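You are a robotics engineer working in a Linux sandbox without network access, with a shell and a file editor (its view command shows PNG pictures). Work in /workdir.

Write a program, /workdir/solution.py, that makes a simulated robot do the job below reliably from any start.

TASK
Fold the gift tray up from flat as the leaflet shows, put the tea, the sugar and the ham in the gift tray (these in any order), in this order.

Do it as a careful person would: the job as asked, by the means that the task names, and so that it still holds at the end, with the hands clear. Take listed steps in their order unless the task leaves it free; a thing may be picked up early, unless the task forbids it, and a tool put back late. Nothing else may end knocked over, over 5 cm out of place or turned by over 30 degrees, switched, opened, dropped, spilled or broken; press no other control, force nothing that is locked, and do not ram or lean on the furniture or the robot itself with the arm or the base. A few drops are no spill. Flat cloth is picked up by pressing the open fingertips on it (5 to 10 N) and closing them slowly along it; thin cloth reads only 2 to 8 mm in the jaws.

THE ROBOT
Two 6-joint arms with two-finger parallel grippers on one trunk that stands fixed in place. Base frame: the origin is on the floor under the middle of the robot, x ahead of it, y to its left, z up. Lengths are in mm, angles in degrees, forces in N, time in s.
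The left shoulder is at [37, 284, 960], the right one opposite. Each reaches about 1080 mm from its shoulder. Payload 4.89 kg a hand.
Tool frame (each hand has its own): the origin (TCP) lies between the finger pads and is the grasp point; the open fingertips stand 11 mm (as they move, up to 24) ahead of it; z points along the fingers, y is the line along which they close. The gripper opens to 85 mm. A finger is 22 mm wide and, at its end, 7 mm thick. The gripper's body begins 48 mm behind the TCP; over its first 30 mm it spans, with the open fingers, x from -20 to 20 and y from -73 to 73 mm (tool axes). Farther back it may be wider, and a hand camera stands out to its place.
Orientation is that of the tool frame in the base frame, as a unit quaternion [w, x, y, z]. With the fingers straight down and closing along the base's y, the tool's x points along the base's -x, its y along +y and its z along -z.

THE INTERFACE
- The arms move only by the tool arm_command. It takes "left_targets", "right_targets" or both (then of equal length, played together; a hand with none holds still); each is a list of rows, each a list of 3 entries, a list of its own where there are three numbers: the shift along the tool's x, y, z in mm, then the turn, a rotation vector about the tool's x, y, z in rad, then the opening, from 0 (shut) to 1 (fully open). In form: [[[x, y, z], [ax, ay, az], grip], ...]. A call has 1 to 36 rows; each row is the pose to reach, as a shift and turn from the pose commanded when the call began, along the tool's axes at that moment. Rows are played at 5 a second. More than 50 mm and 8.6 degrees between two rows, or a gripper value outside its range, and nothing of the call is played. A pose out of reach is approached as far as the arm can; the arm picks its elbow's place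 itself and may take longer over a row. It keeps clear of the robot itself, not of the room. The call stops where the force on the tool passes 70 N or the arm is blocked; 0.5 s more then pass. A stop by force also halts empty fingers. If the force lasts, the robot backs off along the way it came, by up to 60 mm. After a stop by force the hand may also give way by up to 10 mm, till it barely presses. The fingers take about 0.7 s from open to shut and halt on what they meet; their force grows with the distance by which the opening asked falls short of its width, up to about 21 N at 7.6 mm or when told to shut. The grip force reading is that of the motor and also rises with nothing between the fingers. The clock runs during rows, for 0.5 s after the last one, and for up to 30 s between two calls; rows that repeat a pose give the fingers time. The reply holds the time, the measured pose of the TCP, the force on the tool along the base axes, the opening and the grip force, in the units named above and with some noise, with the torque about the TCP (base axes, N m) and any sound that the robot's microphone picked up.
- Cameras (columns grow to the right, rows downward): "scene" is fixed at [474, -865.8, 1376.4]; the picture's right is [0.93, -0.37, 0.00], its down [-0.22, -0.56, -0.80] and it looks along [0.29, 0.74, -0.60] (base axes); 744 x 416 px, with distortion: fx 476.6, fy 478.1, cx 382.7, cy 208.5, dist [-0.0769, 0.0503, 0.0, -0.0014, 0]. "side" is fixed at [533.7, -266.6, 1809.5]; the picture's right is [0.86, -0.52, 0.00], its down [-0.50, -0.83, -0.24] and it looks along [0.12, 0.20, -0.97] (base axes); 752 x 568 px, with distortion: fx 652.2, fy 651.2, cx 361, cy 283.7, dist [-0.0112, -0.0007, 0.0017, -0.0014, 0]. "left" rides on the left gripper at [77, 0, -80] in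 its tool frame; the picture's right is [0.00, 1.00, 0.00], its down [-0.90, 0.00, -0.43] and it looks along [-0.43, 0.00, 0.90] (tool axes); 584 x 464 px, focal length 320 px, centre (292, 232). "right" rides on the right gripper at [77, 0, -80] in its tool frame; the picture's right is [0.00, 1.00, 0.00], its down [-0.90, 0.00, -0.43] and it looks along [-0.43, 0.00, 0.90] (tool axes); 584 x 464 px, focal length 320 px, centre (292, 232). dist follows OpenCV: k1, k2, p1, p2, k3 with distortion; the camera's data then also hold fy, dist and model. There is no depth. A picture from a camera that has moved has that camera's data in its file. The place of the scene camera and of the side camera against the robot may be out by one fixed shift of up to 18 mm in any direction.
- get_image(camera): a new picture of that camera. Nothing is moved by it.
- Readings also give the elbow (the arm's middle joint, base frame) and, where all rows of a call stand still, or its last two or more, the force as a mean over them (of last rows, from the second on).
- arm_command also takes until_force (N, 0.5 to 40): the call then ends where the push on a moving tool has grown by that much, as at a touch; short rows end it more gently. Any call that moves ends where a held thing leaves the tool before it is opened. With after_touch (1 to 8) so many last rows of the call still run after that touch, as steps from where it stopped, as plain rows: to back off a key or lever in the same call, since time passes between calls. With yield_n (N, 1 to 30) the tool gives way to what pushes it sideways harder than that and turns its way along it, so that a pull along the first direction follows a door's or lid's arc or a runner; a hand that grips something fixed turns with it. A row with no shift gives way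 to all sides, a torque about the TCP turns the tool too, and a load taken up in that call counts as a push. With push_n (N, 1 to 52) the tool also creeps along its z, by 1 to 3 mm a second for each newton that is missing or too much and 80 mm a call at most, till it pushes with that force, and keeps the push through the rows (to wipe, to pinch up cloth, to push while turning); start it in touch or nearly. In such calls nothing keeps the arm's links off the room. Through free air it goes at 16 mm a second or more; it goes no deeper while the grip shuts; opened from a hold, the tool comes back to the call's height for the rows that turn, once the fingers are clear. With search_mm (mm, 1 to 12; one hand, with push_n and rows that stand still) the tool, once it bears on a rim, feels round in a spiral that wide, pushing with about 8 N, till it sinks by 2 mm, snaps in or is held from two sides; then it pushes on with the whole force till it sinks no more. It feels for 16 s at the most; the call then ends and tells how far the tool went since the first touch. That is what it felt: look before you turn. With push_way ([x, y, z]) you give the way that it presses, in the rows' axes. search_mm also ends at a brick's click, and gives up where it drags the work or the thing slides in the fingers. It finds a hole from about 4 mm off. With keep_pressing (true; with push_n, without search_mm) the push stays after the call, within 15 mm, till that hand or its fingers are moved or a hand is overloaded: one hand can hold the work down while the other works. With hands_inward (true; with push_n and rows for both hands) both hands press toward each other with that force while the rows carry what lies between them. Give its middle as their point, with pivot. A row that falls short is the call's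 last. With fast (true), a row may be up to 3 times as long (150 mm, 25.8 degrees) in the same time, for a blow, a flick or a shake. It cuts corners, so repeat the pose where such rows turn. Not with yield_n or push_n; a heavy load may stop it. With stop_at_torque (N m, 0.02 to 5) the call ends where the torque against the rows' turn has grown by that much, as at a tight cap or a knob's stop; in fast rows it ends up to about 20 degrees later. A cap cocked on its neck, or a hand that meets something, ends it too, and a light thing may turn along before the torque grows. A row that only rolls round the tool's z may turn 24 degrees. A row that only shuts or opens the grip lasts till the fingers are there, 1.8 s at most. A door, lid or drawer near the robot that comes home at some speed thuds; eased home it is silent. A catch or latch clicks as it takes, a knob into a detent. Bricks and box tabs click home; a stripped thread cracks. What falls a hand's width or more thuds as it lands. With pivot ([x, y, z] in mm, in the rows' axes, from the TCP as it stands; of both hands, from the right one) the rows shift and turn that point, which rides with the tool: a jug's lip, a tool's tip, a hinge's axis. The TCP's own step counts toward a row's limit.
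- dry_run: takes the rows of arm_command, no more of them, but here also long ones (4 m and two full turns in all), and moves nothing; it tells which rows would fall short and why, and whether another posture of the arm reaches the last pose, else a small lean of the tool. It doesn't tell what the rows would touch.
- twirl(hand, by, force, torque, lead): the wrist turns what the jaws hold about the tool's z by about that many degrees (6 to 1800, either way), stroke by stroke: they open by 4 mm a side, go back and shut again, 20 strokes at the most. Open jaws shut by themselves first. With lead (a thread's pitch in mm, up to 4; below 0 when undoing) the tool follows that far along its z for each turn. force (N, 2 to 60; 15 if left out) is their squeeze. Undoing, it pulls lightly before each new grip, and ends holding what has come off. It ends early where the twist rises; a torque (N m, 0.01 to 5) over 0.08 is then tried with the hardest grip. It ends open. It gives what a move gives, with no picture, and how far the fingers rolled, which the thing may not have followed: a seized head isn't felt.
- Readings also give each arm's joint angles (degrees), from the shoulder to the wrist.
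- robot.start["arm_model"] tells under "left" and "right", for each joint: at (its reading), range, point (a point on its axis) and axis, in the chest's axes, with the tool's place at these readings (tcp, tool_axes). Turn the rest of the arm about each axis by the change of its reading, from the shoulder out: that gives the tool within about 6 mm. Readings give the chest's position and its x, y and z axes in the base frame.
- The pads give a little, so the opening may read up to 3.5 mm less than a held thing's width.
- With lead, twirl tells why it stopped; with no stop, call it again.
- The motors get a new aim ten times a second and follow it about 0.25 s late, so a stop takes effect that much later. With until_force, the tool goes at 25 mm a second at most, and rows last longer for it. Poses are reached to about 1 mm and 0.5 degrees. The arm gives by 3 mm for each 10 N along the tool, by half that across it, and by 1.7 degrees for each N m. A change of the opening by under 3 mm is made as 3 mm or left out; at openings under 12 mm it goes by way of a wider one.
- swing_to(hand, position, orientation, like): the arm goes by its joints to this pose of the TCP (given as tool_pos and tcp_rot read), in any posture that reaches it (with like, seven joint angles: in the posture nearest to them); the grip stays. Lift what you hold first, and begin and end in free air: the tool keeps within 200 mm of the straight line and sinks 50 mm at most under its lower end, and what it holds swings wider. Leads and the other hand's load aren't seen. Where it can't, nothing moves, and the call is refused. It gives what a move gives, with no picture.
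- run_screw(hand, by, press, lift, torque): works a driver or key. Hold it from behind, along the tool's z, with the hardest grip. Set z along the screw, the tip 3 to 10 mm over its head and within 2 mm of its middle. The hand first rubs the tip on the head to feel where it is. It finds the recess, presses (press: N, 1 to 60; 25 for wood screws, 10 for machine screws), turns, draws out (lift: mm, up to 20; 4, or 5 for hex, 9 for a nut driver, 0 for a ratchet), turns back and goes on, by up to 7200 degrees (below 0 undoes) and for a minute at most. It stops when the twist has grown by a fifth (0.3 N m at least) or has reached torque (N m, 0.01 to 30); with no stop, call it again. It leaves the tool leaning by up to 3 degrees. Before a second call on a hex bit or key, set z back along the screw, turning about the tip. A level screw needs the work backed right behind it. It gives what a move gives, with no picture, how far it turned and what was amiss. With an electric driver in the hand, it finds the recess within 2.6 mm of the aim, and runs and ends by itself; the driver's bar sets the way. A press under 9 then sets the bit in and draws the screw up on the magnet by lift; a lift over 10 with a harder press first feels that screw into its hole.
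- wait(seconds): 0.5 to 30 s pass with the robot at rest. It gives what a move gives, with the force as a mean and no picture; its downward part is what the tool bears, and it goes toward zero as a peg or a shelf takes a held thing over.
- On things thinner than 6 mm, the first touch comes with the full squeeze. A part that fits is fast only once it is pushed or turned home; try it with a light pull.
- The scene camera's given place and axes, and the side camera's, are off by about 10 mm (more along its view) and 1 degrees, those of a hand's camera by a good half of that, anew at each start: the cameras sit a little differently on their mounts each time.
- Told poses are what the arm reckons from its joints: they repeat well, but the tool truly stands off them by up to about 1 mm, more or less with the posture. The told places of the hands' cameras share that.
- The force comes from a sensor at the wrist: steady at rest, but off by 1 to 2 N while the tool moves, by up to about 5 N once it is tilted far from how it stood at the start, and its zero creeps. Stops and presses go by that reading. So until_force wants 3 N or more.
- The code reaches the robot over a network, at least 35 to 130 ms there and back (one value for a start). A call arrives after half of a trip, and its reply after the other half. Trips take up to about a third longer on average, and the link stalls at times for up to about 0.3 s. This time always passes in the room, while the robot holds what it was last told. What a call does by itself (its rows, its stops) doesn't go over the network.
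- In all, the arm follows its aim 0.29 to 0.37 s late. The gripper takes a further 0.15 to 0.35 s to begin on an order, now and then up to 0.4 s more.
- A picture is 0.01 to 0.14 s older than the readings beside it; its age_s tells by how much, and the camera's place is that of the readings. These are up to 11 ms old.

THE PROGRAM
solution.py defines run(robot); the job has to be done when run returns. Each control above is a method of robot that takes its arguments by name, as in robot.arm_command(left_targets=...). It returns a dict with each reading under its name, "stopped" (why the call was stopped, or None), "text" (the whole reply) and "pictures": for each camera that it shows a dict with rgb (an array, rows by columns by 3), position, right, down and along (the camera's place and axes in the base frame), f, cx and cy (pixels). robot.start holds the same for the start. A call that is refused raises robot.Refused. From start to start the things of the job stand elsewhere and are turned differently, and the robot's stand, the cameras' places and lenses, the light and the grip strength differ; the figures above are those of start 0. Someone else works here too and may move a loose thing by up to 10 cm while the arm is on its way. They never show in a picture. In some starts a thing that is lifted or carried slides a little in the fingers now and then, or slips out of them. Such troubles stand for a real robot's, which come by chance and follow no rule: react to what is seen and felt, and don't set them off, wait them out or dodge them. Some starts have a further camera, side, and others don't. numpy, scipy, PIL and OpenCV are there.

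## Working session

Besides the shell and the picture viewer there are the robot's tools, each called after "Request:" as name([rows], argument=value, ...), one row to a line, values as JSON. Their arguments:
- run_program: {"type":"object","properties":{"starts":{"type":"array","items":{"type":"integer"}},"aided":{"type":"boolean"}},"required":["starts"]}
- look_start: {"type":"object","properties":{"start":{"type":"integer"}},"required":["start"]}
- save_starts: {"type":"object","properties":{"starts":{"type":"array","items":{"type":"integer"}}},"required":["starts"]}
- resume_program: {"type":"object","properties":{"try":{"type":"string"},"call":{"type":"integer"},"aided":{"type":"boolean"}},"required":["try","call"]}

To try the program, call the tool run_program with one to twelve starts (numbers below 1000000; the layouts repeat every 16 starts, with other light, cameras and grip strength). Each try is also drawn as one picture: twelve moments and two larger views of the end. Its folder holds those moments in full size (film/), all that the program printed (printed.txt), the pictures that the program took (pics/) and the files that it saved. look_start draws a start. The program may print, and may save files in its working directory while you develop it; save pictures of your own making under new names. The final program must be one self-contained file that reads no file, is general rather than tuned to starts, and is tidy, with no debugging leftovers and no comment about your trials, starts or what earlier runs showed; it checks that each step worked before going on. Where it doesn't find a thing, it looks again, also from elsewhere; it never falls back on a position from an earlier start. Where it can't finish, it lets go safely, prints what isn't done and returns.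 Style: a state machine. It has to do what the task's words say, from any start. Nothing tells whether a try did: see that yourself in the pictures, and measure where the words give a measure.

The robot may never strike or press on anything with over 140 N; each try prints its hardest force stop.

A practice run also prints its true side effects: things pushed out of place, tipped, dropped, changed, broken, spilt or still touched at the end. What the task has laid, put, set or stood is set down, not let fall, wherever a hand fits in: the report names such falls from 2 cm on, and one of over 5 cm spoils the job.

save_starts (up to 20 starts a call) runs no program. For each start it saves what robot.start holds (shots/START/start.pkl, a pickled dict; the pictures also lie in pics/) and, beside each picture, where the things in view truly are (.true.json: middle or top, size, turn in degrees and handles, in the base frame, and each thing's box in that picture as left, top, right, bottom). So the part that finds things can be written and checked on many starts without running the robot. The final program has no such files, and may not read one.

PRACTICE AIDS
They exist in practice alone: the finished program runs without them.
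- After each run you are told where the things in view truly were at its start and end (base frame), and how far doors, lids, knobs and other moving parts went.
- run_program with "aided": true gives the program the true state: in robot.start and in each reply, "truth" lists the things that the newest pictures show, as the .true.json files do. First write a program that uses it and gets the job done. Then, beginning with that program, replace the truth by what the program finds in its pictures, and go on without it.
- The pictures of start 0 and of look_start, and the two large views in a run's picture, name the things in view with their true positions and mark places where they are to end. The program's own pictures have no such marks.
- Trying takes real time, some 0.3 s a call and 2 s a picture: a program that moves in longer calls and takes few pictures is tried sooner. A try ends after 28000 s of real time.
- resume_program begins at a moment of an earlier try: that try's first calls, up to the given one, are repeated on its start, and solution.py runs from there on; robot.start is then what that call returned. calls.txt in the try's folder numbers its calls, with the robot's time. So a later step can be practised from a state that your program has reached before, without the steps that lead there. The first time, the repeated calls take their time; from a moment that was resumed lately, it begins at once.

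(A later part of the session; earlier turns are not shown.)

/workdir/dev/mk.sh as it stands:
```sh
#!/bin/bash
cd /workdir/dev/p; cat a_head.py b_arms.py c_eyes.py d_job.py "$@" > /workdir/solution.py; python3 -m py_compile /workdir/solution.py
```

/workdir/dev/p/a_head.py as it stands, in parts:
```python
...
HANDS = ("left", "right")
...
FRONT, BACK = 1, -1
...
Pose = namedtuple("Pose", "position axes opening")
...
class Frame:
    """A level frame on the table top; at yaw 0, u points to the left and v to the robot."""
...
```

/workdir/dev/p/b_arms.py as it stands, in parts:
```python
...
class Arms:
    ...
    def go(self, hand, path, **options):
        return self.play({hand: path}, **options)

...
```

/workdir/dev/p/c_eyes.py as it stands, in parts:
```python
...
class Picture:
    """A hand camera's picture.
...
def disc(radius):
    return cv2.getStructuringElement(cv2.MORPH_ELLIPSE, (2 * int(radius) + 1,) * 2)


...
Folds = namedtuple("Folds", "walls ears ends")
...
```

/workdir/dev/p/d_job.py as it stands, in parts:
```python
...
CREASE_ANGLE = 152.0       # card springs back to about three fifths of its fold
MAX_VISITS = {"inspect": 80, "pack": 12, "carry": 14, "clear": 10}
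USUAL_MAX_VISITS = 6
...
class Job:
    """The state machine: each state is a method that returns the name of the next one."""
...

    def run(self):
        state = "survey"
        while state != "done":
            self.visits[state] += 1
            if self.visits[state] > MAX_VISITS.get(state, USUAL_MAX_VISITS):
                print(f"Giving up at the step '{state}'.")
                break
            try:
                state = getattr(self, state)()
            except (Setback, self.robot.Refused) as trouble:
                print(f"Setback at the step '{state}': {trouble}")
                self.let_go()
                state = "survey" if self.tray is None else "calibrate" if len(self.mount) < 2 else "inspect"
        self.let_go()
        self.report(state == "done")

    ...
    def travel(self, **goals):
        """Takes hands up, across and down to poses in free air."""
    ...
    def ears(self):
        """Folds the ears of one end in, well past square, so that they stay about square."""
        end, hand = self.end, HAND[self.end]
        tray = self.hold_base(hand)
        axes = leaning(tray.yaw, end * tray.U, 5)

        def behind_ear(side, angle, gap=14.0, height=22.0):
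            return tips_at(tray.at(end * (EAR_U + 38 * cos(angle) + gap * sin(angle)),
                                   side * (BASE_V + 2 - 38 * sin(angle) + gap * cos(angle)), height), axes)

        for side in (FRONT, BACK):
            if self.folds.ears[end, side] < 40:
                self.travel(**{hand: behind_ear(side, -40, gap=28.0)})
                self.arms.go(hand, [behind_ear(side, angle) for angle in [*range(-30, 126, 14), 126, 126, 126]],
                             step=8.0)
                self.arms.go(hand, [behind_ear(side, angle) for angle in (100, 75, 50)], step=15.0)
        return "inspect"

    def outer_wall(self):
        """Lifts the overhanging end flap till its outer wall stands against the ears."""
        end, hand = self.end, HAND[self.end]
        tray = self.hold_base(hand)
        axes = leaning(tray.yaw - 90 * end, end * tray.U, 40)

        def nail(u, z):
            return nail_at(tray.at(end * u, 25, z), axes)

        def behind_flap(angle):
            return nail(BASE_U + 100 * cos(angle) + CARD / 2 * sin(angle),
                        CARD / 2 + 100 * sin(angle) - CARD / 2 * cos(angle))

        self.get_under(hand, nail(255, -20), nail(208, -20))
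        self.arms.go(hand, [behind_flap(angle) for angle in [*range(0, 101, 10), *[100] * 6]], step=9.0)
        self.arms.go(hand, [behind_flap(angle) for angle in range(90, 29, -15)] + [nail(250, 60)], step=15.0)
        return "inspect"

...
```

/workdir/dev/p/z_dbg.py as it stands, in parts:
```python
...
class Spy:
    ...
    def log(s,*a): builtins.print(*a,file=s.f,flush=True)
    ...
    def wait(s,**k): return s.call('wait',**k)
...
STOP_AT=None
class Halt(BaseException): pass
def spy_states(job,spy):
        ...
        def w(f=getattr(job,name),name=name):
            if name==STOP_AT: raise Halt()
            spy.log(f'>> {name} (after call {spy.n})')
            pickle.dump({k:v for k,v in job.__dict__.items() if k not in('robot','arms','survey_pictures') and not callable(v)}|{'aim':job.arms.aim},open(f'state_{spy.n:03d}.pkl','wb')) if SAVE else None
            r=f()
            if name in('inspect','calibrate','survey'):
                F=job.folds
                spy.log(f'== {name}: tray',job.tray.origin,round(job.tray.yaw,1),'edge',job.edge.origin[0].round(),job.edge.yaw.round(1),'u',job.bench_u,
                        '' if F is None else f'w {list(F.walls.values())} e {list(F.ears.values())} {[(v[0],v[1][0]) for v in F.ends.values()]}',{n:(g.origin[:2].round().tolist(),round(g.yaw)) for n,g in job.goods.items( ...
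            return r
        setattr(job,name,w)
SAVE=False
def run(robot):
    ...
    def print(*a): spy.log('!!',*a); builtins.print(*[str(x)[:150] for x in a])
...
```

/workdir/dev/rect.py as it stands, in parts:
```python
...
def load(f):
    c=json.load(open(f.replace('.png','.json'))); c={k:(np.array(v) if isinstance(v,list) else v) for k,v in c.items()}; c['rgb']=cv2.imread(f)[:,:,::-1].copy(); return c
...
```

```bash
cd /workdir; awk '$1>=118 && $1<=130 || $1>=207 && $1<=218 || $1>=258 && $1<=275' runs/025_start7/log.txt | grep -E "^    " | grep -v truth | cut -c1-230
```

```text
    118 picture right
    119 t232 r5 [700.2 -51.4 841.1] F[ 0.  -0.2 -0.3] w0.0  w 93 90 |l e -35 -32 o 0 0 0 |r e -35 -32 o 0 0 0 | 693 -1 741 88.0 
    120 t236 r21 [700.4 -51.4 767.1] F[ 0.1  0.  -0.1] w0.0 until_force=4.0 stopped in row 20 (right hand): the force on the tool changed by as much as was asked; the w 93 90 |l e -35 -32 o 0 0 0 |r e -35 -32 o 0 0 0 | 693 -1 741 
    121 t238 r4 [700.3 -51.3 765.9] F[-7.2 -2.2 24.1] w0.0 push_n=25  w 93 90 |l e -35 -32 o 0 0 0 |r e -35 -32 o 0 0 0 | 693 -1 741 88.0 
    122 t241 l8 [721.4  83.9 940. ] F[ 0.  -0.3 -0.3] w0.0  w 93 90 |l e -35 -32 o 0 0 0 |r e -35 -32 o 0 0 0 | 693 -1 741 88.0 
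    123 picture left
    124 t243 l7 [581.2 121.2 785.2] F[ 0.1  0.  -0.1] w0.0  w 93 90 |l e -35 -32 o 0 0 0 |r e -35 -32 o 0 0 0 | 693 -1 741 88.0 
    125 t250 l28 [665.8  97.6 785.3] F[ 0.2  1.3 -0.3] w0.0  w 92 90 |l e -35 -32 o 0 0 0 |r e 132 -32 o -0 0 0 | 695 -1 741 88.0 
    126 t252 l6 [647.9 144.1 785.6] F[ 0.5  0.1 -0.5] w0.0  w 87 90 |l e -35 -32 o 0 0 0 |r e 68 -32 o -0 0 0 | 695 -1 741 88.0 
    127 t253 l5 [647.8 143.2 897.9] F[-0.3  0.1 -0.7] w0.0  w 87 90 |l e -35 -32 o 0 0 0 |r e 68 -32 o -0 0 0 | 695 -1 741 88.0 
    128 t256 l8 [810.2 115.8 785.9] F[-0.2  0.  -0.4] w0.0  w 87 90 |l e -35 -32 o 0 0 0 |r e 68 -32 o -0 0 0 | 695 -1 741 88.0 
    129 t262 l28 [724.9  96.  785.3] F[ 0.2  1.2 -0.1] w0.0  w 87 92 |l e -35 -32 o 0 0 0 |r e 68 124 o -0 0 0 | 695 -1 741 88.0 
    130 t265 l6 [744.3 141.7 785.1] F[-0.2  0.1  0. ] w0.0  w 87 88 |l e -35 -32 o 0 0 0 |r e 68 64 o -0 0 0 | 695 -1 741 88.0 
    207 picture right
    208 t435 r5 [727.  -37.8 840.1] F[-0.1 -0.4 -0.4] w0.0  w 86 90 |l e 67 67 o 0 0 0 |r e 71 64 o 0 0 0 | 691 0 741 124.0 
    209 t440 r21 [726.8 -37.7 767.1] F[-0.2 -0.3  1.1] w0.0 until_force=4.0 stopped in row 20 (right hand): the force on the tool changed by as much as was asked; the w 86 90 |l e 67 67 o 0 0 0 |r e 71 64 o 0 0 0 | 691 0 741 124.0
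    210 t441 r4 [726.9 -37.8 766.1] F[-7.9 -3.1 24.9] w0.0 push_n=25  w 86 90 |l e 67 67 o 0 0 0 |r e 71 64 o 0 0 0 | 691 0 741 124.0 
    211 t444 l7 [665.6  85.2 941. ] F[ 0.3 -0.4  0. ] w0.0  w 86 90 |l e 67 67 o 0 0 0 |r e 71 64 o 0 0 0 | 691 0 741 124.0 
    212 t444 l1 [665.3  85.4 939.6] F[0.2 0.2 0. ] w0.0  w 86 90 |l e 67 67 o 0 0 0 |r e 71 64 o 0 0 0 | 691 0 741 124.0 
    213 picture left
    214 t449 l16 [512.1 215.9 781.3] F[-0.3  0.6  0.2] w0.0  w 86 90 |l e 67 67 o 0 0 0 |r e 71 64 o 0 0 0 | 691 0 741 124.0 
    215 t451 l10 [511.8 215.5 731.8] F[0.  0.4 0. ] w0.0 until_force=8  w 86 90 |l e 67 67 o 0 0 0 |r e 71 64 o -0 0 0 | 691 0 741 124.0 
    216 t453 l4 [538.2 176.6 731.3] F[-0.8  1.3 -0.2] w0.0  w 86 90 |l e 67 67 o 0 0 0 |r e 71 64 o 1 0 0 | 691 0 741 124.0 
    217 t459 l29 [604.4  82.1 851.9] F[-1.2  2.3 -0.4] w0.0  w 80 76 |l e 67 67 o 0 0 0 |r e 92 92 o 91 11 9 | 691 0 741 124.0 
    218 t463 l14 [514.9 211.7 811. ] F[-0.2  0.2 -0.4] w0.0  w 80 76 |l e 67 67 o 0 0 0 |r e 77 92 o 45 1 1 | 691 0 741 124.0 
    258 picture right
    259 t558 r5 [747.3 -50.7 840.4] F[-0.4  0.  -0.4] w0.0  w 76 89 |l e 71 85 o 40 1 1 |r e 71 84 o 37 1 1 | 739 0 741 90.0 
    260 t563 r21 [746.6 -50.3 767.2] F[-0.2  0.   0.8] w0.0 until_force=4.0 stopped in row 20 (right hand): the force on the tool changed by as much as was asked; the w 76 89 |l e 71 85 o 40 1 1 |r e 71 84 o 37 1 1 | 739 0 741 90.
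    261 t565 r4 [746.7 -50.3 766. ] F[-7.4 -1.9 23.5] w0.0 push_n=25  w 76 89 |l e 71 85 o 40 1 1 |r e 71 84 o 37 1 1 | 739 0 741 90.0 
    262 t567 l8 [766.1  85.  938.4] F[-0.3 -0.1  0.2] w0.0  w 76 89 |l e 71 85 o 40 1 1 |r e 71 84 o 37 1 1 | 739 0 741 90.0 
    263 picture left
    264 t570 l7 [738.9 270.7 810.2] F[-0.2 -0.5  0.1] w70.8  w 76 89 |l e 71 85 o 40 1 1 |r e 71 84 o 37 1 1 | 739 0 741 90.0 
    265 t575 l18 [739.5 155.3 856.5] F[-0.1  0.8  0.1] w70.4  w 76 87 |l e 71 83 o 40 1 1 |r e 89 89 o 88 4 4 | 740 0 741 90.0 
    266 t578 l14 [740.3  99.8 819.9] F[ 1.1 -0.6  4.4] w72.0  w 77 87 |l e 71 82 o 38 1 1 |r e 98 90 o 90 60 20 | 740 0 741 90.0 
    267 t586 l36 [741.2 104.7 786.1] F[4.3 2.  2.3] w9.2  w 83 87 |l e 73 80 o 30 1 1 |r e 90 90 o 90 58 122 | 740 0 741 90.0 
    268 t588 l4 [741.2 104.7 785.9] F[ 0.7  1.7 13.7] w9.2  w 83 87 |l e 73 80 o 30 1 1 |r e 90 90 o 90 59 121 | 740 0 741 90.0 
    269 t590 l2 [741.4 104.2 785.7] F[ 0.9 -2.2  0.2] w25.2  w 83 87 |l e 73 80 o 30 1 1 |r e 90 90 o 90 52 113 | 740 0 741 90.0 
    270 t592 l4 [740.4 104.7 841.8] F[ 0.4 -0.5 -0.1] w25.2  w 83 87 |l e 73 80 o 30 1 1 |r e 81 85 o 50 32 69 | 740 0 741 90.0 
    271 t594 l1 [740.4 102.  840.9] F[ 0.3 -0.1  0.3] w0.0  w 83 87 |l e 73 80 o 30 1 1 |r e 81 85 o 50 32 69 | 740 0 741 90.0 
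    272 t596 l10 [740.1 101.7 826. ] F[0.  0.1 0.5] w0.0 until_force=4.0 stopped in row 8 (left hand): the force on the tool changed by as much as was asked; the c w 83 87 |l e 73 80 o 30 1 1 |r e 81 84 o 48 35 83 | 740 0 741 90.0
    273 t598 l6 [740.2 100.4 823.9] F[-5.9 -2.3 20.4] w0.0 push_n=22  w 84 87 |l e 73 79 o 28 1 1 |r e 83 84 o 49 33 86 | 740 0 741 90.0 
    274 t599 l1 [739.5 104.3 831.3] F[ 0.1 -0.4 -0.2] w0.0  w 83 86 |l e 73 78 o 29 1 1 |r e 81 84 o 49 33 78 | 740 0 741 90.0 
    275 t600 l1 [740.8 102.  841.9] F[ 0.2 -0.4 -0.6] w0.0  w 83 86 |l e 73 78 o 29 1 1 |r e 81 84 o 49 32 69 | 740 0 741 90.0 
```

```bash
cd /workdir; for r in 019 020 022 023; do echo "=== $r"; cut -c1-250 runs/${r}_start7/printed.txt | tail -32; done
```

```text
=== 019
released walls b/f 84 84 | l ears 79 82 o/t/i 0 0 0 | r ears 82 81 o/t/i 45 11 1 | 700 0 741 125.0  
gripped lF[ 0.  -0.1  0. ] rF[ 0.1  0.2 -0.1]  walls b/f 84 90 | l ears 79 82 o/t/i 0 0 0 | r ears 82 86 o/t/i 43 1 1 | 705 4 742 125.0  
2.8
turned lF[ 0.   0.  -0.2] rF[ 0.   0.1 -0.3]  walls b/f 84 90 | l ears 79 82 o/t/i 0 0 0 | r ears 82 86 o/t/i 43 1 1 | 697 0 742 55.0  
after carry walls b/f 84 90 | l ears 79 82 o/t/i -0 0 0 | r ears 82 86 o/t/i 43 1 1 | 697 0 742 55.0  
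outer lF[-6.6  3.  24.5] rF[-0.2  0.  -3.3]  walls b/f 84 89 | l ears 79 82 o/t/i 25 8 7 | r ears 82 85 o/t/i 43 1 1 | 697 0 741 55.0  
outer lF[-6.4  2.9 24.7] rF[-1.  -0.6 -2.5]  walls b/f 83 86 | l ears 82 85 o/t/i 54 8 7 | r ears 82 83 o/t/i 43 1 1 | 697 0 741 55.0  
outer lF[-5.9  2.7 24.7] rF[-1.2 -0.4 -1.8]  walls b/f 83 86 | l ears 87 88 o/t/i 74 7 6 | r ears 82 82 o/t/i 43 1 1 | 697 0 741 55.0  
outer lF[-6.   2.9 24.6] rF[-1.2 -1.9 -2.3]  walls b/f 83 86 | l ears 90 90 o/t/i 90 13 11 | r ears 82 82 o/t/i 43 1 1 | 697 0 741 55.0  
released walls b/f 83 86 | l ears 80 83 o/t/i 45 13 1 | r ears 82 82 o/t/i 43 1 1 | 697 0 741 55.0  
gripped lF[0.2 0.3 0.6] rF[-0.4  0.2 -0.1]  walls b/f 83 90 | l ears 79 86 o/t/i 44 1 1 | r ears 82 86 o/t/i 42 1 1 | 703 -5 742 55.0  
2.8
turned lF[-0.3 -0.5 -0.5] rF[-0.4  0.1  0. ]  walls b/f 83 90 | l ears 79 86 o/t/i 43 1 1 | r ears 82 86 o/t/i 42 1 1 | 742 -1 742 90.0  
after carry walls b/f 83 90 | l ears 79 86 o/t/i 43 1 1 | r ears 82 86 o/t/i 42 1 1 | 742 -1 741 90.0  
 walls b/f 83 90 | l ears 79 86 o/t/i 43 1 1 | r ears 82 86 o/t/i 42 1 1 | 742 -1 741 90.0  
up lF[-0.4  0.8 -0.1] rF[-7.7 -2.1 26.2]  walls b/f 83 89 | l ears 79 86 o/t/i 43 1 1 | r ears 89 89 o/t/i 88 4 4 | 742 -1 741 90.0  
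over 115 lF[0.5 2.2 0.1] rF[-7.4 -1.9 26.1]  walls b/f 83 89 | l ears 79 86 o/t/i 43 1 1 | r ears 90 90 o/t/i 90 19 13 | 742 -1 741 90.0  
over 145 lF[0.1 2.1 1.3] rF[-7.  -1.8 25.8]  walls b/f 83 89 | l ears 79 86 o/t/i 43 1 1 | r ears 90 90 o/t/i 90 41 13 | 742 -1 741 90.0  
over 160 lF[1.6 0.9 2.4] rF[-7.1 -1.9 25.9]  walls b/f 83 89 | l ears 79 86 o/t/i 43 1 1 | r ears 90 90 o/t/i 90 54 13 | 742 -1 741 90.0  
over 175 lF[0.3 1.3 2.2] rF[-7.  -1.8 26. ]  walls b/f 84 89 | l ears 80 86 o/t/i 42 1 1 | r ears 90 90 o/t/i 90 68 13 | 742 -1 741 90.0  
down 65 55 w66.0 lF[0.9 0.7 2.1] rF[-7.  -1.7 25.7]  walls b/f 84 89 | l ears 80 86 o/t/i 42 1 1 | r ears 90 90 o/t/i 90 80 12 | 742 -1 741 90.0  
down 66 47 w55.6 lF[-0.1  0.4  2.6] rF[-6.7 -1.7 25.9]  walls b/f 85 89 | l ears 81 86 o/t/i 42 1 1 | r ears 92 90 o/t/i 90 92 12 | 742 -1 741 90.0  
down 70 40 w48.4 lF[-0.6  0.1  4.2] rF[-6.7 -1.7 25.7]  walls b/f 86 89 | l ears 82 86 o/t/i 42 1 1 | r ears 90 90 o/t/i 89 99 18 | 742 0 741 90.0  
down 75 33 w40.4 lF[ 0.3 -0.3  3.4] rF[-6.7 -1.8 25.7]  walls b/f 86 89 | l ears 82 86 o/t/i 42 1 1 | r ears 90 90 o/t/i 89 99 30 | 742 0 741 90.0  
down 82 27 w30.0 lF[-0.3 -1.3  3.5] rF[-6.5 -1.6 25.8]  walls b/f 86 89 | l ears 82 86 o/t/i 42 1 1 | r ears 90 90 o/t/i 89 99 45 | 742 0 741 90.0  
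down 89 22 w23.2 lF[ 0.2 -1.9  2.9] rF[-6.5 -1.5 25.6]  walls b/f 86 89 | l ears 82 86 o/t/i 42 1 1 | r ears 90 90 o/t/i 89 98 60 | 742 0 741 90.0  
down 95 18 w21.6 lF[-0.3 -7.3  9.2] rF[-5.9 -1.4 25.5]  walls b/f 86 89 | l ears 82 86 o/t/i 42 1 1 | r ears 90 90 o/t/i 89 97 63 | 743 0 741 90.0  
down 98 18 w20.8 lF[-1.8 -8.6  9.1] rF[-5.9 -1.1 25.4]  walls b/f 86 89 | l ears 82 86 o/t/i 42 1 1 | r ears 90 90 o/t/i 89 94 67 | 743 0 741 90.0  
down 104.5 18 w19.6 lF[-1.6 -7.4  8.4] rF[-5.7 -1.1 25.3]  walls b/f 86 89 | l ears 82 86 o/t/i 42 1 1 | r ears 90 90 o/t/i 89 89 75 | 743 0 741 90.0  
opened lF[ 0.  -2.7  2.4] rF[-6.1 -1.1 25.7]  walls b/f 86 89 | l ears 82 86 o/t/i 42 1 1 | r ears 90 90 o/t/i 89 88 76 | 743 0 741 90.0  
up lF[ 0.4 -0.1 -0.3] rF[-5.7 -1.  25.2]  walls b/f 86 89 | l ears 82 86 o/t/i 42 1 1 | r ears 84 87 o/t/i 89 57 41 | 743 0 741 90.0  
 walls b/f 86 89 | l ears 82 86 o/t/i 42 1 1 | r ears 84 87 o/t/i 89 57 41 | 743 0 741 90.0  
=== 020
begin lF[-0.3 -1.3  3.5] rF[-6.5 -1.6 25.8]  walls b/f 86 89 | l ears 82 86 o/t/i 42 1 ? | r ears 90 90 o/t/i 89 99 45 | 742 0 741 90.0  
down 84 20 w27.2 [ 97.9 782.6] lF[ 1.  -1.9  2.4] rF[-6.5 -1.5 25.8]  walls b/f 86 89 | l ears 82 86 o/t/i 42 1 ? | r ears 90 90 o/t/i 89 99 57 | 742 0 741 90.0  
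down 88 16 w24.8 [ 99.  780.4] lF[-0.1 -4.4  3.8] rF[-6.2 -1.3 25.6]  walls b/f 86 89 | l ears 82 86 o/t/i 42 1 ? | r ears 90 90 o/t/i 89 98 61 | 743 0 741 90.0  
down 91 17 w22.8 [ 99.3 780.5] lF[ 1.8 -8.7  0.6] rF[-5.9 -0.4 25.5]  walls b/f 86 89 | l ears 82 86 o/t/i 42 1 ? | r ears 90 90 o/t/i 89 96 64 | 743 0 741 90.0  
down 95 19 w19.6 [101.3 781.1] lF[ 2.2 -7.4 -0.8] rF[-6.   0.9 23.7]  walls b/f 86 89 | l ears 82 86 o/t/i 42 1 ? | r ears 90 90 o/t/i 89 85 80 | 743 1 741 90.0  
down 98 21 w14.8 [103.8 782.2] lF[ 2.2 -3.6 -3.4] rF[-5.9  1.1 23.6]  walls b/f 86 89 | l ears 82 86 o/t/i 42 1 ? | r ears 90 90 o/t/i 89 73 99 | 743 1 741 90.0  
down 98 19 w14.8 [103.8 782.2] lF[ 0.9 -3.9  0.7] rF[-5.8  1.1 23.4]  walls b/f 86 89 | l ears 82 86 o/t/i 42 1 ? | r ears 90 90 o/t/i 89 73 99 | 743 1 741 90.0  
down 98 17 w14.4 [103.9 782.2] lF[ 0.  -3.3  4.6] rF[-6.3  0.6 25.1]  walls b/f 86 89 | l ears 82 86 o/t/i 42 1 ? | r ears 90 90 o/t/i 89 73 100 | 743 1 741 90.0  
down 98 15 w14.4 [103.9 782.2] lF[-1.4 -3.   8.6] rF[-5.9  0.6 25.1]  walls b/f 86 89 | l ears 82 86 o/t/i 42 1 ? | r ears 90 90 o/t/i 89 73 100 | 743 1 741 90.0  
down 98 13 w14.4 [103.9 781.8] lF[-2.5 -2.4 11.8] rF[-5.5  0.9 24.9]  walls b/f 86 89 | l ears 82 86 o/t/i 42 1 ? | r ears 90 90 o/t/i 89 73 100 | 743 1 741 90.0  
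down 104.5 13 w9.2 [106.  781.6] lF[-2.4  0.7 13.1] rF[-5.6  0.8 24.8]  walls b/f 86 89 | l ears 82 86 o/t/i 42 1 ? | r ears 90 90 o/t/i 90 71 109 | 743 1 741 90.0  
opened lF[ 0.2 -0.1 -0.2] rF[-6.2  0.5 25.3]  walls b/f 86 89 | l ears 82 86 o/t/i 42 1 ? | r ears 90 90 o/t/i 90 77 102 | 743 1 741 90.0  
up lF[-0.1 -0.4 -0.6] rF[-6.   0.6 25.4]  walls b/f 86 89 | l ears 82 86 o/t/i 42 1 1 | r ears 90 90 o/t/i 90 78 101 | 743 1 741 90.0  
=== 022
up lF[-0.6  1.1  0.2] rF[-7.7 -2.2 26.1]  walls b/f 79 82 | l ears 79 81 o/t/i 43 1 1 | r ears 89 89 o/t/i 88 4 4 | 742 0 741 90.0  
over 100 98 lF[ 0.9  2.3 -0.3] rF[-7.4 -1.9 25.8]  walls b/f 79 82 | l ears 79 81 o/t/i 43 1 1 | r ears 93 94 o/t/i 91 12 10 | 743 0 741 90.0  
over 88 90 lF[0.4 1.4 2.3] rF[-7.1 -1.8 25.6]  walls b/f 79 82 | l ears 79 81 o/t/i 43 1 1 | r ears 94 95 o/t/i 91 26 13 | 743 0 741 90.0  
over 84 78 lF[0.  0.4 3.6] rF[-7.  -1.9 25.5]  walls b/f 79 82 | l ears 79 81 o/t/i 43 1 1 | r ears 94 95 o/t/i 91 42 13 | 743 0 741 90.0  
over 88 68 lF[-0.4 -0.6  4.4] rF[-6.6 -1.7 25.5]  walls b/f 79 82 | l ears 79 81 o/t/i 43 1 1 | r ears 95 93 o/t/i 90 54 12 | 743 0 741 90.0  
over 90 62 lF[-0.1 -0.8  3.8] rF[-6.9 -1.8 25.5]  walls b/f 80 82 | l ears 79 81 o/t/i 43 1 1 | r ears 92 89 o/t/i 86 71 12 | 743 0 741 90.0  
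over 90 57 lF[-2.5 -1.2  7. ] rF[-6.4 -1.7 25.3]  walls b/f 80 82 | l ears 79 81 o/t/i 43 1 1 | r ears 92 89 o/t/i 86 73 19 | 743 0 741 90.0  
over 90 53 lF[-1.  -1.6  8.3] rF[-6.3 -1.7 25.2]  walls b/f 81 82 | l ears 79 81 o/t/i 43 1 1 | r ears 89 88 o/t/i 85 71 32 | 743 0 741 90.0  
over 90 50 lF[ 0.4 -2.   8. ] rF[-6.4 -1.8 25.5]  walls b/f 81 82 | l ears 79 81 o/t/i 43 1 1 | r ears 88 89 o/t/i 85 69 43 | 743 0 741 90.0  
down 80 50 w66.0 lF[-0.9  0.6  2.6] rF[-6.5 -1.8 25.4]  walls b/f 82 82 | l ears 79 81 o/t/i 43 1 1 | r ears 90 90 o/t/i 87 72 38 | 743 0 741 90.0  
down 72 44 w56.8 lF[0.3 0.5 2.8] rF[-6.4 -1.6 25.6]  walls b/f 82 82 | l ears 79 81 o/t/i 43 1 1 | r ears 91 91 o/t/i 88 74 41 | 743 0 741 90.0  
down 75 33 w42.4 lF[-0.7 -2.1  4.9] rF[-6.3 -1.7 25.3]  walls b/f 83 83 | l ears 79 81 o/t/i 43 1 1 | r ears 89 89 o/t/i 88 74 65 | 743 0 741 90.0  
down 84 21 w28.8 lF[-0.7 -1.5  0.9] rF[-6.2 -1.5 25.6]  walls b/f 84 84 | l ears 80 81 o/t/i 43 1 1 | r ears 89 89 o/t/i 88 73 81 | 743 0 741 90.0  
down 88 16 w24.0 lF[ 0.4 -1.5  1.6] rF[-6.3 -1.5 25.4]  walls b/f 84 84 | l ears 80 81 o/t/i 43 1 1 | r ears 89 89 o/t/i 89 75 87 | 743 0 741 90.0  
down 92 17 w19.2 lF[ 0.  -2.9 -0.9] rF[-6.2 -1.5 25.5]  walls b/f 84 84 | l ears 80 81 o/t/i 43 1 1 | r ears 89 89 o/t/i 89 75 92 | 743 0 741 90.0  
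down 96 19 w15.6 lF[ 0.1 -4.3 -2.4] rF[-6.3 -1.3 25.6]  walls b/f 84 84 | l ears 80 81 o/t/i 42 1 1 | r ears 90 90 o/t/i 89 75 96 | 743 0 741 90.0  
down 104.5 21 w9.2 lF[ 1.1  2.  -0.2] rF[-6.4 -1.7 25.8]  walls b/f 84 84 | l ears 80 81 o/t/i 42 1 1 | r ears 90 90 o/t/i 90 70 110 | 743 0 741 90.0  
push 20 782.6 lF[-8.5  4.5 19.5] rF[-3.9 -1.1 24. ]  walls b/f 84 84 | l ears 80 81 o/t/i 42 1 1 | r ears 90 90 o/t/i 90 70 110 | 743 0 741 90.0  
push 30 782.6 lF[-11.9   5.2  29.5] rF[-3.1 -1.  23.3]  walls b/f 84 84 | l ears 80 81 o/t/i 42 1 1 | r ears 90 90 o/t/i 90 70 110 | 743 0 741 90.0  
push 40 782.4 lF[-10.8   4.9  39.2] rF[-2.8 -2.2 25. ]  walls b/f 84 84 | l ears 80 81 o/t/i 42 1 1 | r ears 90 90 o/t/i 90 71 109 | 743 0 741 90.0  
opened lF[-1.4 -0.8  7. ] rF[-4.4 -2.6 25.1]  walls b/f 84 84 | l ears 80 81 o/t/i 42 1 1 | r ears 90 90 o/t/i 90 70 109 | 743 0 741 90.0  
up lF[-0.1 -0.1 -0.5] rF[-5.  -2.4 25.6]  walls b/f 84 84 | l ears 80 81 o/t/i 42 1 1 | r ears 90 90 o/t/i 90 70 109 | 743 0 741 90.0  
 walls b/f 84 84 | l ears 80 81 o/t/i 42 1 1 | r ears 90 90 o/t/i 90 70 109 | 743 0 741 90.0  
=== 023
above lF[ 0.  -0.1 -0.2] rF[-4.9 -2.6 25.5]  walls b/f 84 84 | l ears 80 81 o/t/i 42 1 ? | r ears 90 90 o/t/i 90 70 109 | 743 0 741 90.0  
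touch lF[-0.8  1.1  1.5] rF[-4.7 -2.5 25.4]  walls b/f 84 84 | l ears 80 81 o/t/i 42 1 ? | r ears 90 90 o/t/i 90 71 108 | 743 0 741 90.0  
[743.8 101.5 823.1]
push 10 lF[-1.  -1.   9.3] rF[-4.2 -2.  24.9]  walls b/f 84 84 | l ears 80 81 o/t/i 42 1 ? | r ears 90 90 o/t/i 90 74 105 | 743 0 741 90.0  
[743.4 101.6 822.5]
push 15 lF[-2.4 -0.7 14.5] rF[-3.7 -2.  24.6]  walls b/f 85 85 | l ears 81 81 o/t/i 42 1 ? | r ears 90 90 o/t/i 90 80 99 | 743 0 741 90.0  ['heard: click, click']
[743.3 101.  821.7]
push 20 lF[-3.7 -1.  18.7] rF[-3.4 -1.9 24.5]  walls b/f 87 87 | l ears 83 83 o/t/i 41 1 ? | r ears 90 90 o/t/i 90 84 95 | 743 0 741 90.0  
[743.3 100.8 821.2]
push 25 lF[-4.9 -0.1 23.7] rF[-2.9 -1.9 23.8]  walls b/f 87 87 | l ears 83 83 o/t/i 41 1 ? | r ears 90 90 o/t/i 90 94 86 | 743 0 741 90.0  
[743.5 100.4 820.1]
push 30 lF[-7.9 -1.1 30.5] rF[-2.3 -1.6 23.8]  walls b/f 87 87 | l ears 83 83 o/t/i 41 1 ? | r ears 90 90 o/t/i 90 94 86 | 743 0 741 90.0  
[743.5 100.5 820. ]
push 40 lF[-10.4  -0.6  40.2] rF[-2.6 -1.9 24.9]  walls b/f 87 87 | l ears 83 83 o/t/i 41 1 ? | r ears 90 90 o/t/i 90 94 86 | 743 0 741 90.0  
[743.5 100.4 819.9]
up lF[ 0.1 -0.3 -0.7] rF[-4.1 -0.4 25.6]  walls b/f 87 87 | l ears 83 83 o/t/i 41 1 ? | r ears 90 90 o/t/i 90 94 86 | 743 0 741 90.0  
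```

```bash
cd /workdir; python3 - <<'E'
import json
d=json.load(open('shots/7/pics/000_side.true.json')) if True else None
for t in (d if isinstance(d,list) else d['things']): print(json.dumps(t)[:420])
E
ls shots/7 shots/7/pics
```

```text
{"name": "gift tray", "centre": [773.0, 26.0, 741.0], "size": [216.0, 133.0, 3.0], "yaw": -101.0, "tilt": 0, "foot_top_z": [740.0, 743.0], "box": [330, 226, 400, 334]}
{"name": "tea", "centre": [889.0, 367.0, 750.0], "size": [88.0, 50.0, 21.0], "yaw": 179.0, "tilt": 0, "foot_top_z": [740.0, 761.0], "box": [308, 439, 355, 472]}
{"name": "gift tray inside", "top": [777.0, 25.0, 743.0], "size": [172.0, 106.0], "yaw": -101.0}
{"name": "sugar", "centre": [723.0, -334.0, 750.0], "size": [60.0, 44.0, 21.0], "yaw": 2.0, "tilt": 0, "foot_top_z": [740.0, 761.0], "box": [348, 92, 380, 120]}
{"name": "ham", "centre": [810.0, -284.0, 751.0], "size": [52.0, 52.0, 23.0], "yaw": -43.0, "tilt": 0, "foot_top_z": [740.0, 763.0], "box": [314, 121, 339, 149]}
{"name": "gift tray left front ear", "centre": [707.0, 175.0, 741.0], "handles": [[716.0, 199.0, 741.0]], "moves": "turns", "axis": [0.98, -0.19, 0.0], "pivot": [700.0, 147.0, 741.0], "now": 0.0, "shut_open": [90.0, 0.0], "box": [396, 333, 421, 364]}
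{"name": "gift tray right front ear", "centre": [656.0, -89.0, 741.0], "handles": [[656.0, -114.0, 741.0]], "moves": "turns", "axis": [-0.98, 0.19, 0.0], "pivot": [660.0, -59.0, 741.0], "now": 0.0, "shut_open": [90.0, 0.0], "box": [401, 201, 425, 232]}
{"name": "gift tray front wall", "centre": [680.0, 44.0, 741.0], "moves": "turns", "axis": [0.19, 0.98, 0.0], "pivot": [708.0, 38.0, 741.0], "now": 0.0, "shut_open": [90.0, 0.0], "box": [396, 230, 426, 334]}
{"name": "gift tray left inner wall", "centre": [810.0, 220.0, 741.0], "handles": [[814.0, 238.0, 741.0]], "moves": "turns", "axis": [0.98, -0.19, 0.0], "pivot": [805.0, 193.0, 741.0], "now": 0.0, "shut_open": [90.0, 0.0], "box": [330, 362, 392, 392]}
{"name": "gift tray left wall top", "centre": [804.0, 190.0, 741.0], "moves": "turns", "axis": [0.98, -0.19, 0.0], "pivot": [804.0, 186.0, 741.0], "now": 0.0, "shut_open": [90.0, 0.0], "box": [330, 358, 392, 364]}
{"name": "gift tray left outer wall", "centre": [798.0, 159.0, 741.0], "moves": "turns", "axis": [0.98, -0.19, 0.0], "pivot": [793.0, 132.0, 741.0], "now": 0.0, "shut_open": [90.0, 0.0], "box": [328, 331, 396, 362]}
{"name": "gift tray right inner wall", "centre": [736.0, -168.0, 741.0], "handles": [[732.0, -187.0, 741.0]], "moves": "turns", "axis": [-0.98, 0.19, 0.0], "pivot": [741.0, -141.0, 741.0], "now": 0.0, "shut_open": [90.0, 0.0], "box": [338, 171, 400, 199]}
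{"name": "gift tray right wall top", "centre": [741.0, -138.0, 741.0], "moves": "turns", "axis": [-0.98, 0.19, 0.0], "pivot": [742.0, -135.0, 741.0], "now": 0.0, "shut_open": [90.0, 0.0], "box": [338, 197, 400, 203]}
{"name": "gift tray right outer wall", "centre": [747.0, -108.0, 741.0], "moves": "turns", "axis": [-0.98, 0.19, 0.0], "pivot": [753.0, -81.0, 741.0], "now": 0.0, "shut_open": [90.0, 0.0], "box": [335, 199, 402, 229]}
{"name": "gift tray left back ear", "centre": [889.0, 141.0, 741.0], "handles": [[890.0, 166.0, 741.0]], "moves": "turns", "axis": [0.98, -0.19, 0.0], "pivot": [886.0, 111.0, 741.0], "now": 0.0, "shut_open": [90.0, 0.0], "box": [304, 329, 329, 360]}
{"name": "gift tray right back ear", "centre": [839.0, -124.0, 741.0], "handles": [[830.0, -147.0, 741.0]], "moves": "turns", "axis": [-0.98, 0.19, 0.0], "pivot": [846.0, -95.0, 741.0], "now": 0.0, "shut_open": [90.0, 0.0], "box": [310, 198, 336, 228]}
shots/7:
pics
start.pkl

shots/7/pics:
000_left.json
000_left.png
000_left.true.json
000_right.json
000_right.png
000_right.true.json
000_scene.json
000_scene.png
000_scene.true.json
000_side.json
000_side.png
000_side.true.json
```

```bash
cd /workdir; ls runs/025_start7/pics | grep png | tr '\n' ' '; cat dev/mont.py; grep -n "picture" runs/025_start7/log.txt | awk '{print $2,$4}' | tr '\n' ' '
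```

```text
000_left.png 000_right.png 000_scene.png 000_side.png 002_left.png 003_right.png 005_left.png 006_right.png 010_left.png 019_left.png 021_left.png 024_left.png 027_left.png 031_right.png 034_right.png 036_right.png 040_right.png 042_left.png 043_right.png 046_left.png 047_right.png 051_left.png 067_right.png 083_right.png 091_left.png 110_left.png 122_right.png 128_left.png 146_right.png 152_left.png 168_left.png 176_left.png 186_left.png 192_right.png 207_right.png 212_left.png 222_right.png 228_left.png 237_right.png 246_right.png 253_left.png 265_left.png 275_right.png 281_right.png 293_right.png 302_right.png 307_left.png 326_left.png 334_left.png 348_left.png 357_right.png 362_left.png 372_right.png 380_right.png import sys,glob
from PIL import Image,ImageDraw
def mont(files,out='/workdir/v/m.png',n=3,W=584,crop=None):
    ims=[Image.open(f).convert('RGB') for f in files]
    if crop: ims=[i.crop(crop) for i in ims]
    ims=[i.resize((W,int(i.height*W/i.width)),Image.LANCZOS) for i in ims]
    H=max(i.height for i in ims); n=min(n,len(ims))
    M=Image.new('RGB',(W*n,H*((len(ims)+n-1)//n)))
    for k,(i,f) in enumerate(zip(ims,files)):
        ImageDraw.Draw(i).text((4,4),'/'.join(f.split('/')[-3::2]),fill='yellow'); M.paste(i,((k%n)*W,(k//n)*H))
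    M.save(out)
if __name__=='__main__':
    mont(sys.argv[3:],n=int(sys.argv[1]),W=int(sys.argv[2]))
2 left 3 right 5 left 6 right 9 left 16 left 18 left 20 left 23 left 26 right 28 right 30 right 33 right 35 left 36 right 38 left 39 right 42 left 54 right 67 right 73 left 88 left 97 right 102 left 118 right 123 left 137 left 144 left 153 left 158 right 171 right 176 left 185 right 190 left 199 right 207 right 213 left 224 left 233 right 239 right 250 right 258 right 263 left 281 left 288 left 301 left 310 right 315 left 324 right 332 right 
```

```bash
cd /workdir; sed -n 1,30p runs/025_start7/calls.txt | cut -c1-150; wc -l runs/025_start7/calls.txt; grep -n "get_image" runs/025_start7/calls.txt | cut -c1-60 | sed -n 18,30p; python3 dev/mont.py 3 584 runs/025_start7/pics/{146_right,168_left,207_right,228_left,281_right,326_left}.png
```

```text
1 1.8 s arm_command
2 1.8 s get_image
3 1.9 s get_image
4 3.7 s arm_command
5 3.7 s get_image
6 3.8 s get_image
7 6.5 s arm_command
8 8.9 s arm_command
9 8.9 s get_image
10 11.0 s arm_command
11 14.6 s arm_command
12 15.7 s arm_command
13 17.7 s arm_command
14 19.0 s arm_command
15 19.9 s arm_command
16 20.0 s get_image
17 22.8 s arm_command
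18 22.9 s get_image
19 25.7 s arm_command
20 25.8 s get_image
21 27.1 s arm_command
22 29.6 s arm_command
23 29.7 s get_image
24 32.5 s arm_command
25 35.3 s arm_command
26 35.4 s get_image
27 38.0 s arm_command
28 38.1 s get_image
29 41.0 s arm_command
30 41.0 s get_image
333 runs/025_start7/calls.txt
42:42 55.4 s get_image
54:54 79.4 s get_image
67:67 102.5 s get_image
73:73 115.8 s get_image
88:88 154.1 s get_image
97:97 178.9 s get_image
102:102 190.4 s get_image
118:118 229.5 s get_image
123:123 241.0 s get_image
137:137 275.6 s get_image
144:144 291.6 s get_image
153:153 311.8 s get_image
158:158 323.3 s get_image
```

View /workdir/v/m.png

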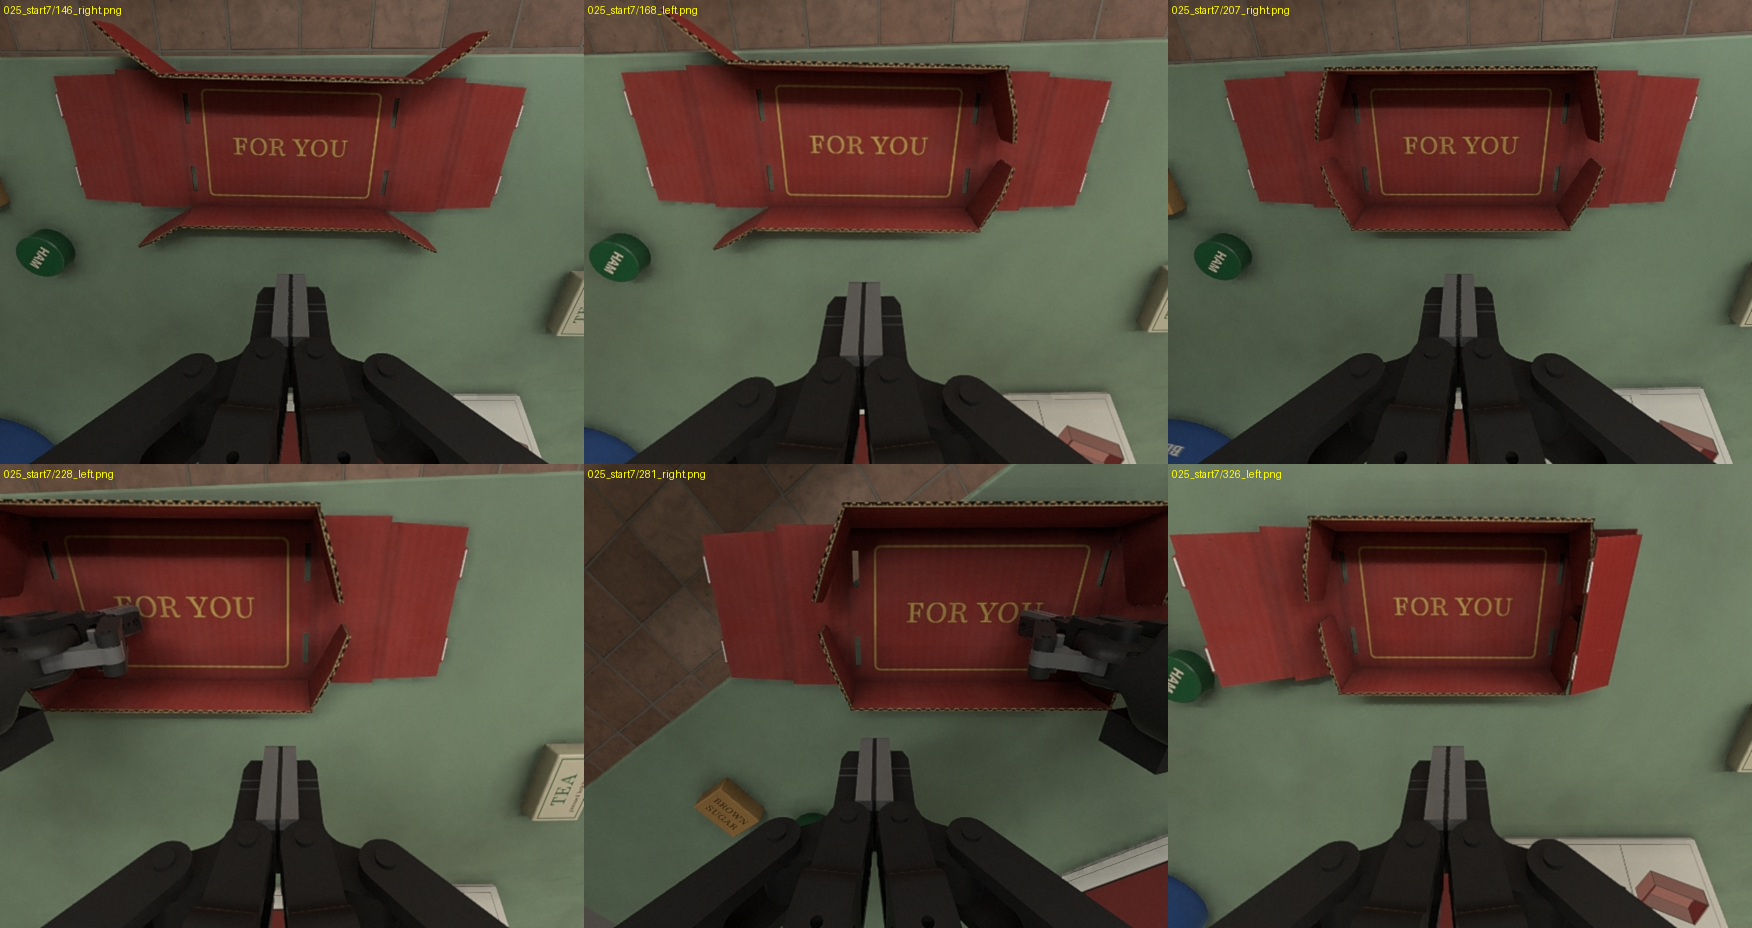

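```bash
cd /workdir/dev/p; python3 - <<'E'
import re
s=open('d_job.py').read()
s=s.replace('''    def run(self):
        state = "survey"
        while''','''    def run(self, state="survey"):
        while''')
old=s[s.index("        for side in (FRONT, BACK):\n            if self.folds.ears[end, side] < 40:"):s.index("    def outer_wall(self):")]
new='''        for side in (FRONT, BACK):
            if self.folds.ears[end, side] < 40:
                self.travel(**{hand: behind_ear(side, -40, gap=28.0)})
                self.arms.go(hand, [behind_ear(side, angle) for angle in np.linspace(-30, EAR_CREASE_ANGLE, 14)],
                             step=9.0)
                self.arms.wait(6)
                self.arms.go(hand, [behind_ear(side, angle) for angle in (125, 100, 75, 55)], step=15.0)
        return "inspect"

'''
s=s.replace(old,new)
s=s.replace("MAX_VISITS = {\"inspect\"","EAR_CREASE_ANGLE = 152.0\nMAX_VISITS = {\"inspect\"")
open('d_job.py','w').write(s)

s=open('z_dbg.py').read()
a=s.index("            pickle.dump({k:v for k,v in job.__dict__")
b=s.index("            r=f()")
s=s[:a]+"            saved[spy.n]=(name,freeze({k:v for k,v in job.__dict__.items() if k not in('robot','arms','survey_pictures') and not callable(v)}),freeze(job.arms.aim))\n"+s[b:]
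a=s.index("SAVE=False")
s=s[:a]+'''saved={}
def freeze(v):
    if isinstance(v,Frame): return ('#F',v.origin.tolist(),float(v.yaw))
    if isinstance(v,Pose): return ('#P',*[freeze(x) for x in v])
    if isinstance(v,Folds): return ('#O',*[freeze(x) for x in v])
    if isinstance(v,np.ndarray): return ('#A',v.tolist())
    if isinstance(v,Counter): return ('#C',dict(v))
    if isinstance(v,dict): return {k:freeze(x) for k,x in v.items()}
    if isinstance(v,(list,tuple)): return type(v)(freeze(x) for x in v)
    if isinstance(v,np.generic): return v.item()
    return v
def thaw(v):
    if isinstance(v,tuple) and v and isinstance(v[0],str) and v[0][0]=='#':
        return {'#F':lambda:Frame(v[1],v[2]),'#P':lambda:Pose(*map(thaw,v[1:])),'#O':lambda:Folds(*map(thaw,v[1:])),'#A':lambda:np.array(v[1]),'#C':lambda:Counter(v[1])}[v[0]]()
    if isinstance(v,dict): return {k:thaw(x) for k,x in v.items()}
    if isinstance(v,(list,tuple)): return type(v)(thaw(x) for x in v)
    return v
RESUME=None
def tweak(job): pass
def run(robot):
    global print
    spy=Spy(robot)
    def print(*a): spy.log('!!',*a); builtins.print(*[str(x)[:150] for x in a])
    job=Job(spy); state='survey'
    if RESUME:
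        spy.n,state,d,aim=RESUME; job.__dict__.update(thaw(d)); job.arms.aim=thaw(aim) if aim else job.arms.aim
        job.visits[state]-=1
    state=tweak(job) or state
    spy_states(job,spy)
    try: job.run(state)
    except Halt: pass
    except Exception: spy.log(traceback.format_exc()); raise
    finally:
        pickle.dump((spy.pics,job.mount,job.height),open('pics.pkl','wb')); open('states.txt','w').write(repr(saved))
'''
s=s.replace("if name==STOP_AT: raise Halt()","pass")
s=s.replace("            r=f()\n","            if name==STOP_AT: raise Halt()\n            r=f()\n")
open('z_dbg.py','w').write(s)
E
cat > /workdir/dev/res.sh <<'E'
#!/bin/bash
# res.sh TRY CALL [extra files]  : dev build that resumes at a saved state
cd /workdir; t=$1; c=$2; shift; shift
python3 - <<P
d=eval(open('runs/$t/states.txt').read())
open('dev/p/y_res.py','w').write('RESUME='+repr(($c,*d[$c]))+'\n')
print(d[$c][0])
P
dev/mk.sh z_dbg.py y_res.py "$@"
E
chmod +x /workdir/dev/res.sh
cd /workdir; python3 - <<'E'
import pickle
pics,mount,h=pickle.load(open('runs/025_start7/pics.pkl','rb'))
F=lambda x,y,yaw:('#F',[x,y,float(h)],yaw)
d=dict(mount={k:('#A',v.tolist()) for k,v in mount.items()},height=float(h),edge=F(605.,0.,-0.3),bench_u=0,tray=F(693.2,-0.3,-1.5),
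 goods={'tea':F(888.,370.,-90),'ham':F(812.,-284.,0),'sugar':F(724.,-334.,-90)},end=1,
 folds=('#O',{1:90,-1:92},{(e,s):-30 for e in(1,-1) for s in (1,-1)},{1:('flat',(0,0,0)),-1:('flat',(0,0,0))}))
open('runs/025_start7/states.txt','w').write(repr({118:('ears',d,None)}))
E
```

```text
(no output)
```

```bash
cd /workdir; cat > dev/load.py <<'E'
"offline helpers: the program's parts as a module, and the pictures of a try"
import pickle,glob,json,os,sys,numpy as np
from PIL import Image
src=''.join(open('/workdir/dev/p/'+f).read() for f in ('a_head.py','b_arms.py','c_eyes.py','d_job.py'))
exec(src)
np.set_printoptions(precision=1,suppress=True,linewidth=200)
def try_pictures(t):
    pics,mount,h=pickle.load(open(f'/workdir/runs/{t}/pics.pkl','rb'))
    files=[f for f in sorted(glob.glob(f'/workdir/runs/{t}/pics/*.png'),key=lambda f:int(os.path.basename(f).split('_')[0])) if f.endswith(('left.png','right.png')) and not os.path.basename(f).startswith('000')]
    files=files[len(files)-len(pics):]
    out=[]
    for (n,cam,d,truth),f in zip(pics,files):
        assert cam in os.path.basename(f),(n,cam,f)
        d=dict(d); d['rgb']=np.array(Image.open(f).convert('RGB'))
        try: out.append((n,cam,Picture(d,mount.get(cam,np.zeros(6))),truth,f))
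        except Setback: pass
    return out,h
def true_folds(truth):
    g=lambda n:truth['gift tray '+n]['now'] if 'gift tray '+n in truth else np.nan
    return 'w %.0f %.0f'%(g('back wall'),g('front wall'))+''.join(' |%s e %.0f %.0f o %.0f %.0f %.0f'%(e[0],g(e+' back ear'),g(e+' front ear'),g(e+' outer wall'),g(e+' wall top'),g(e+' inner wall')) for e in HANDS)
E
python3 - <<'E'
import sys; sys.path.insert(0,'/workdir/dev')
from load import *
P,h=try_pictures('025_start7')
ims=[]
for n,cam,p,truth,f in P:
    if n in (137,171,288):
        t=p.tint
        red=t[...,0]
        hat=cv2.morphologyEx(red,cv2.MORPH_CLOSE,disc(5))-red
        tan=(t[...,0]>0.12)&(t[...,0]<0.7)&(t[...,1]<-0.14)
        ims.append(np.vstack([np.clip(hat/0.6,0,1)[:280]*255,tan[:280]*255,np.clip(-t[:280,:,1]/0.5+.5,0,1)*255]))
Image.fromarray(np.hstack(ims).astype(np.uint8)).save('/workdir/v/m.png')
E
```

```text
(no output)
```

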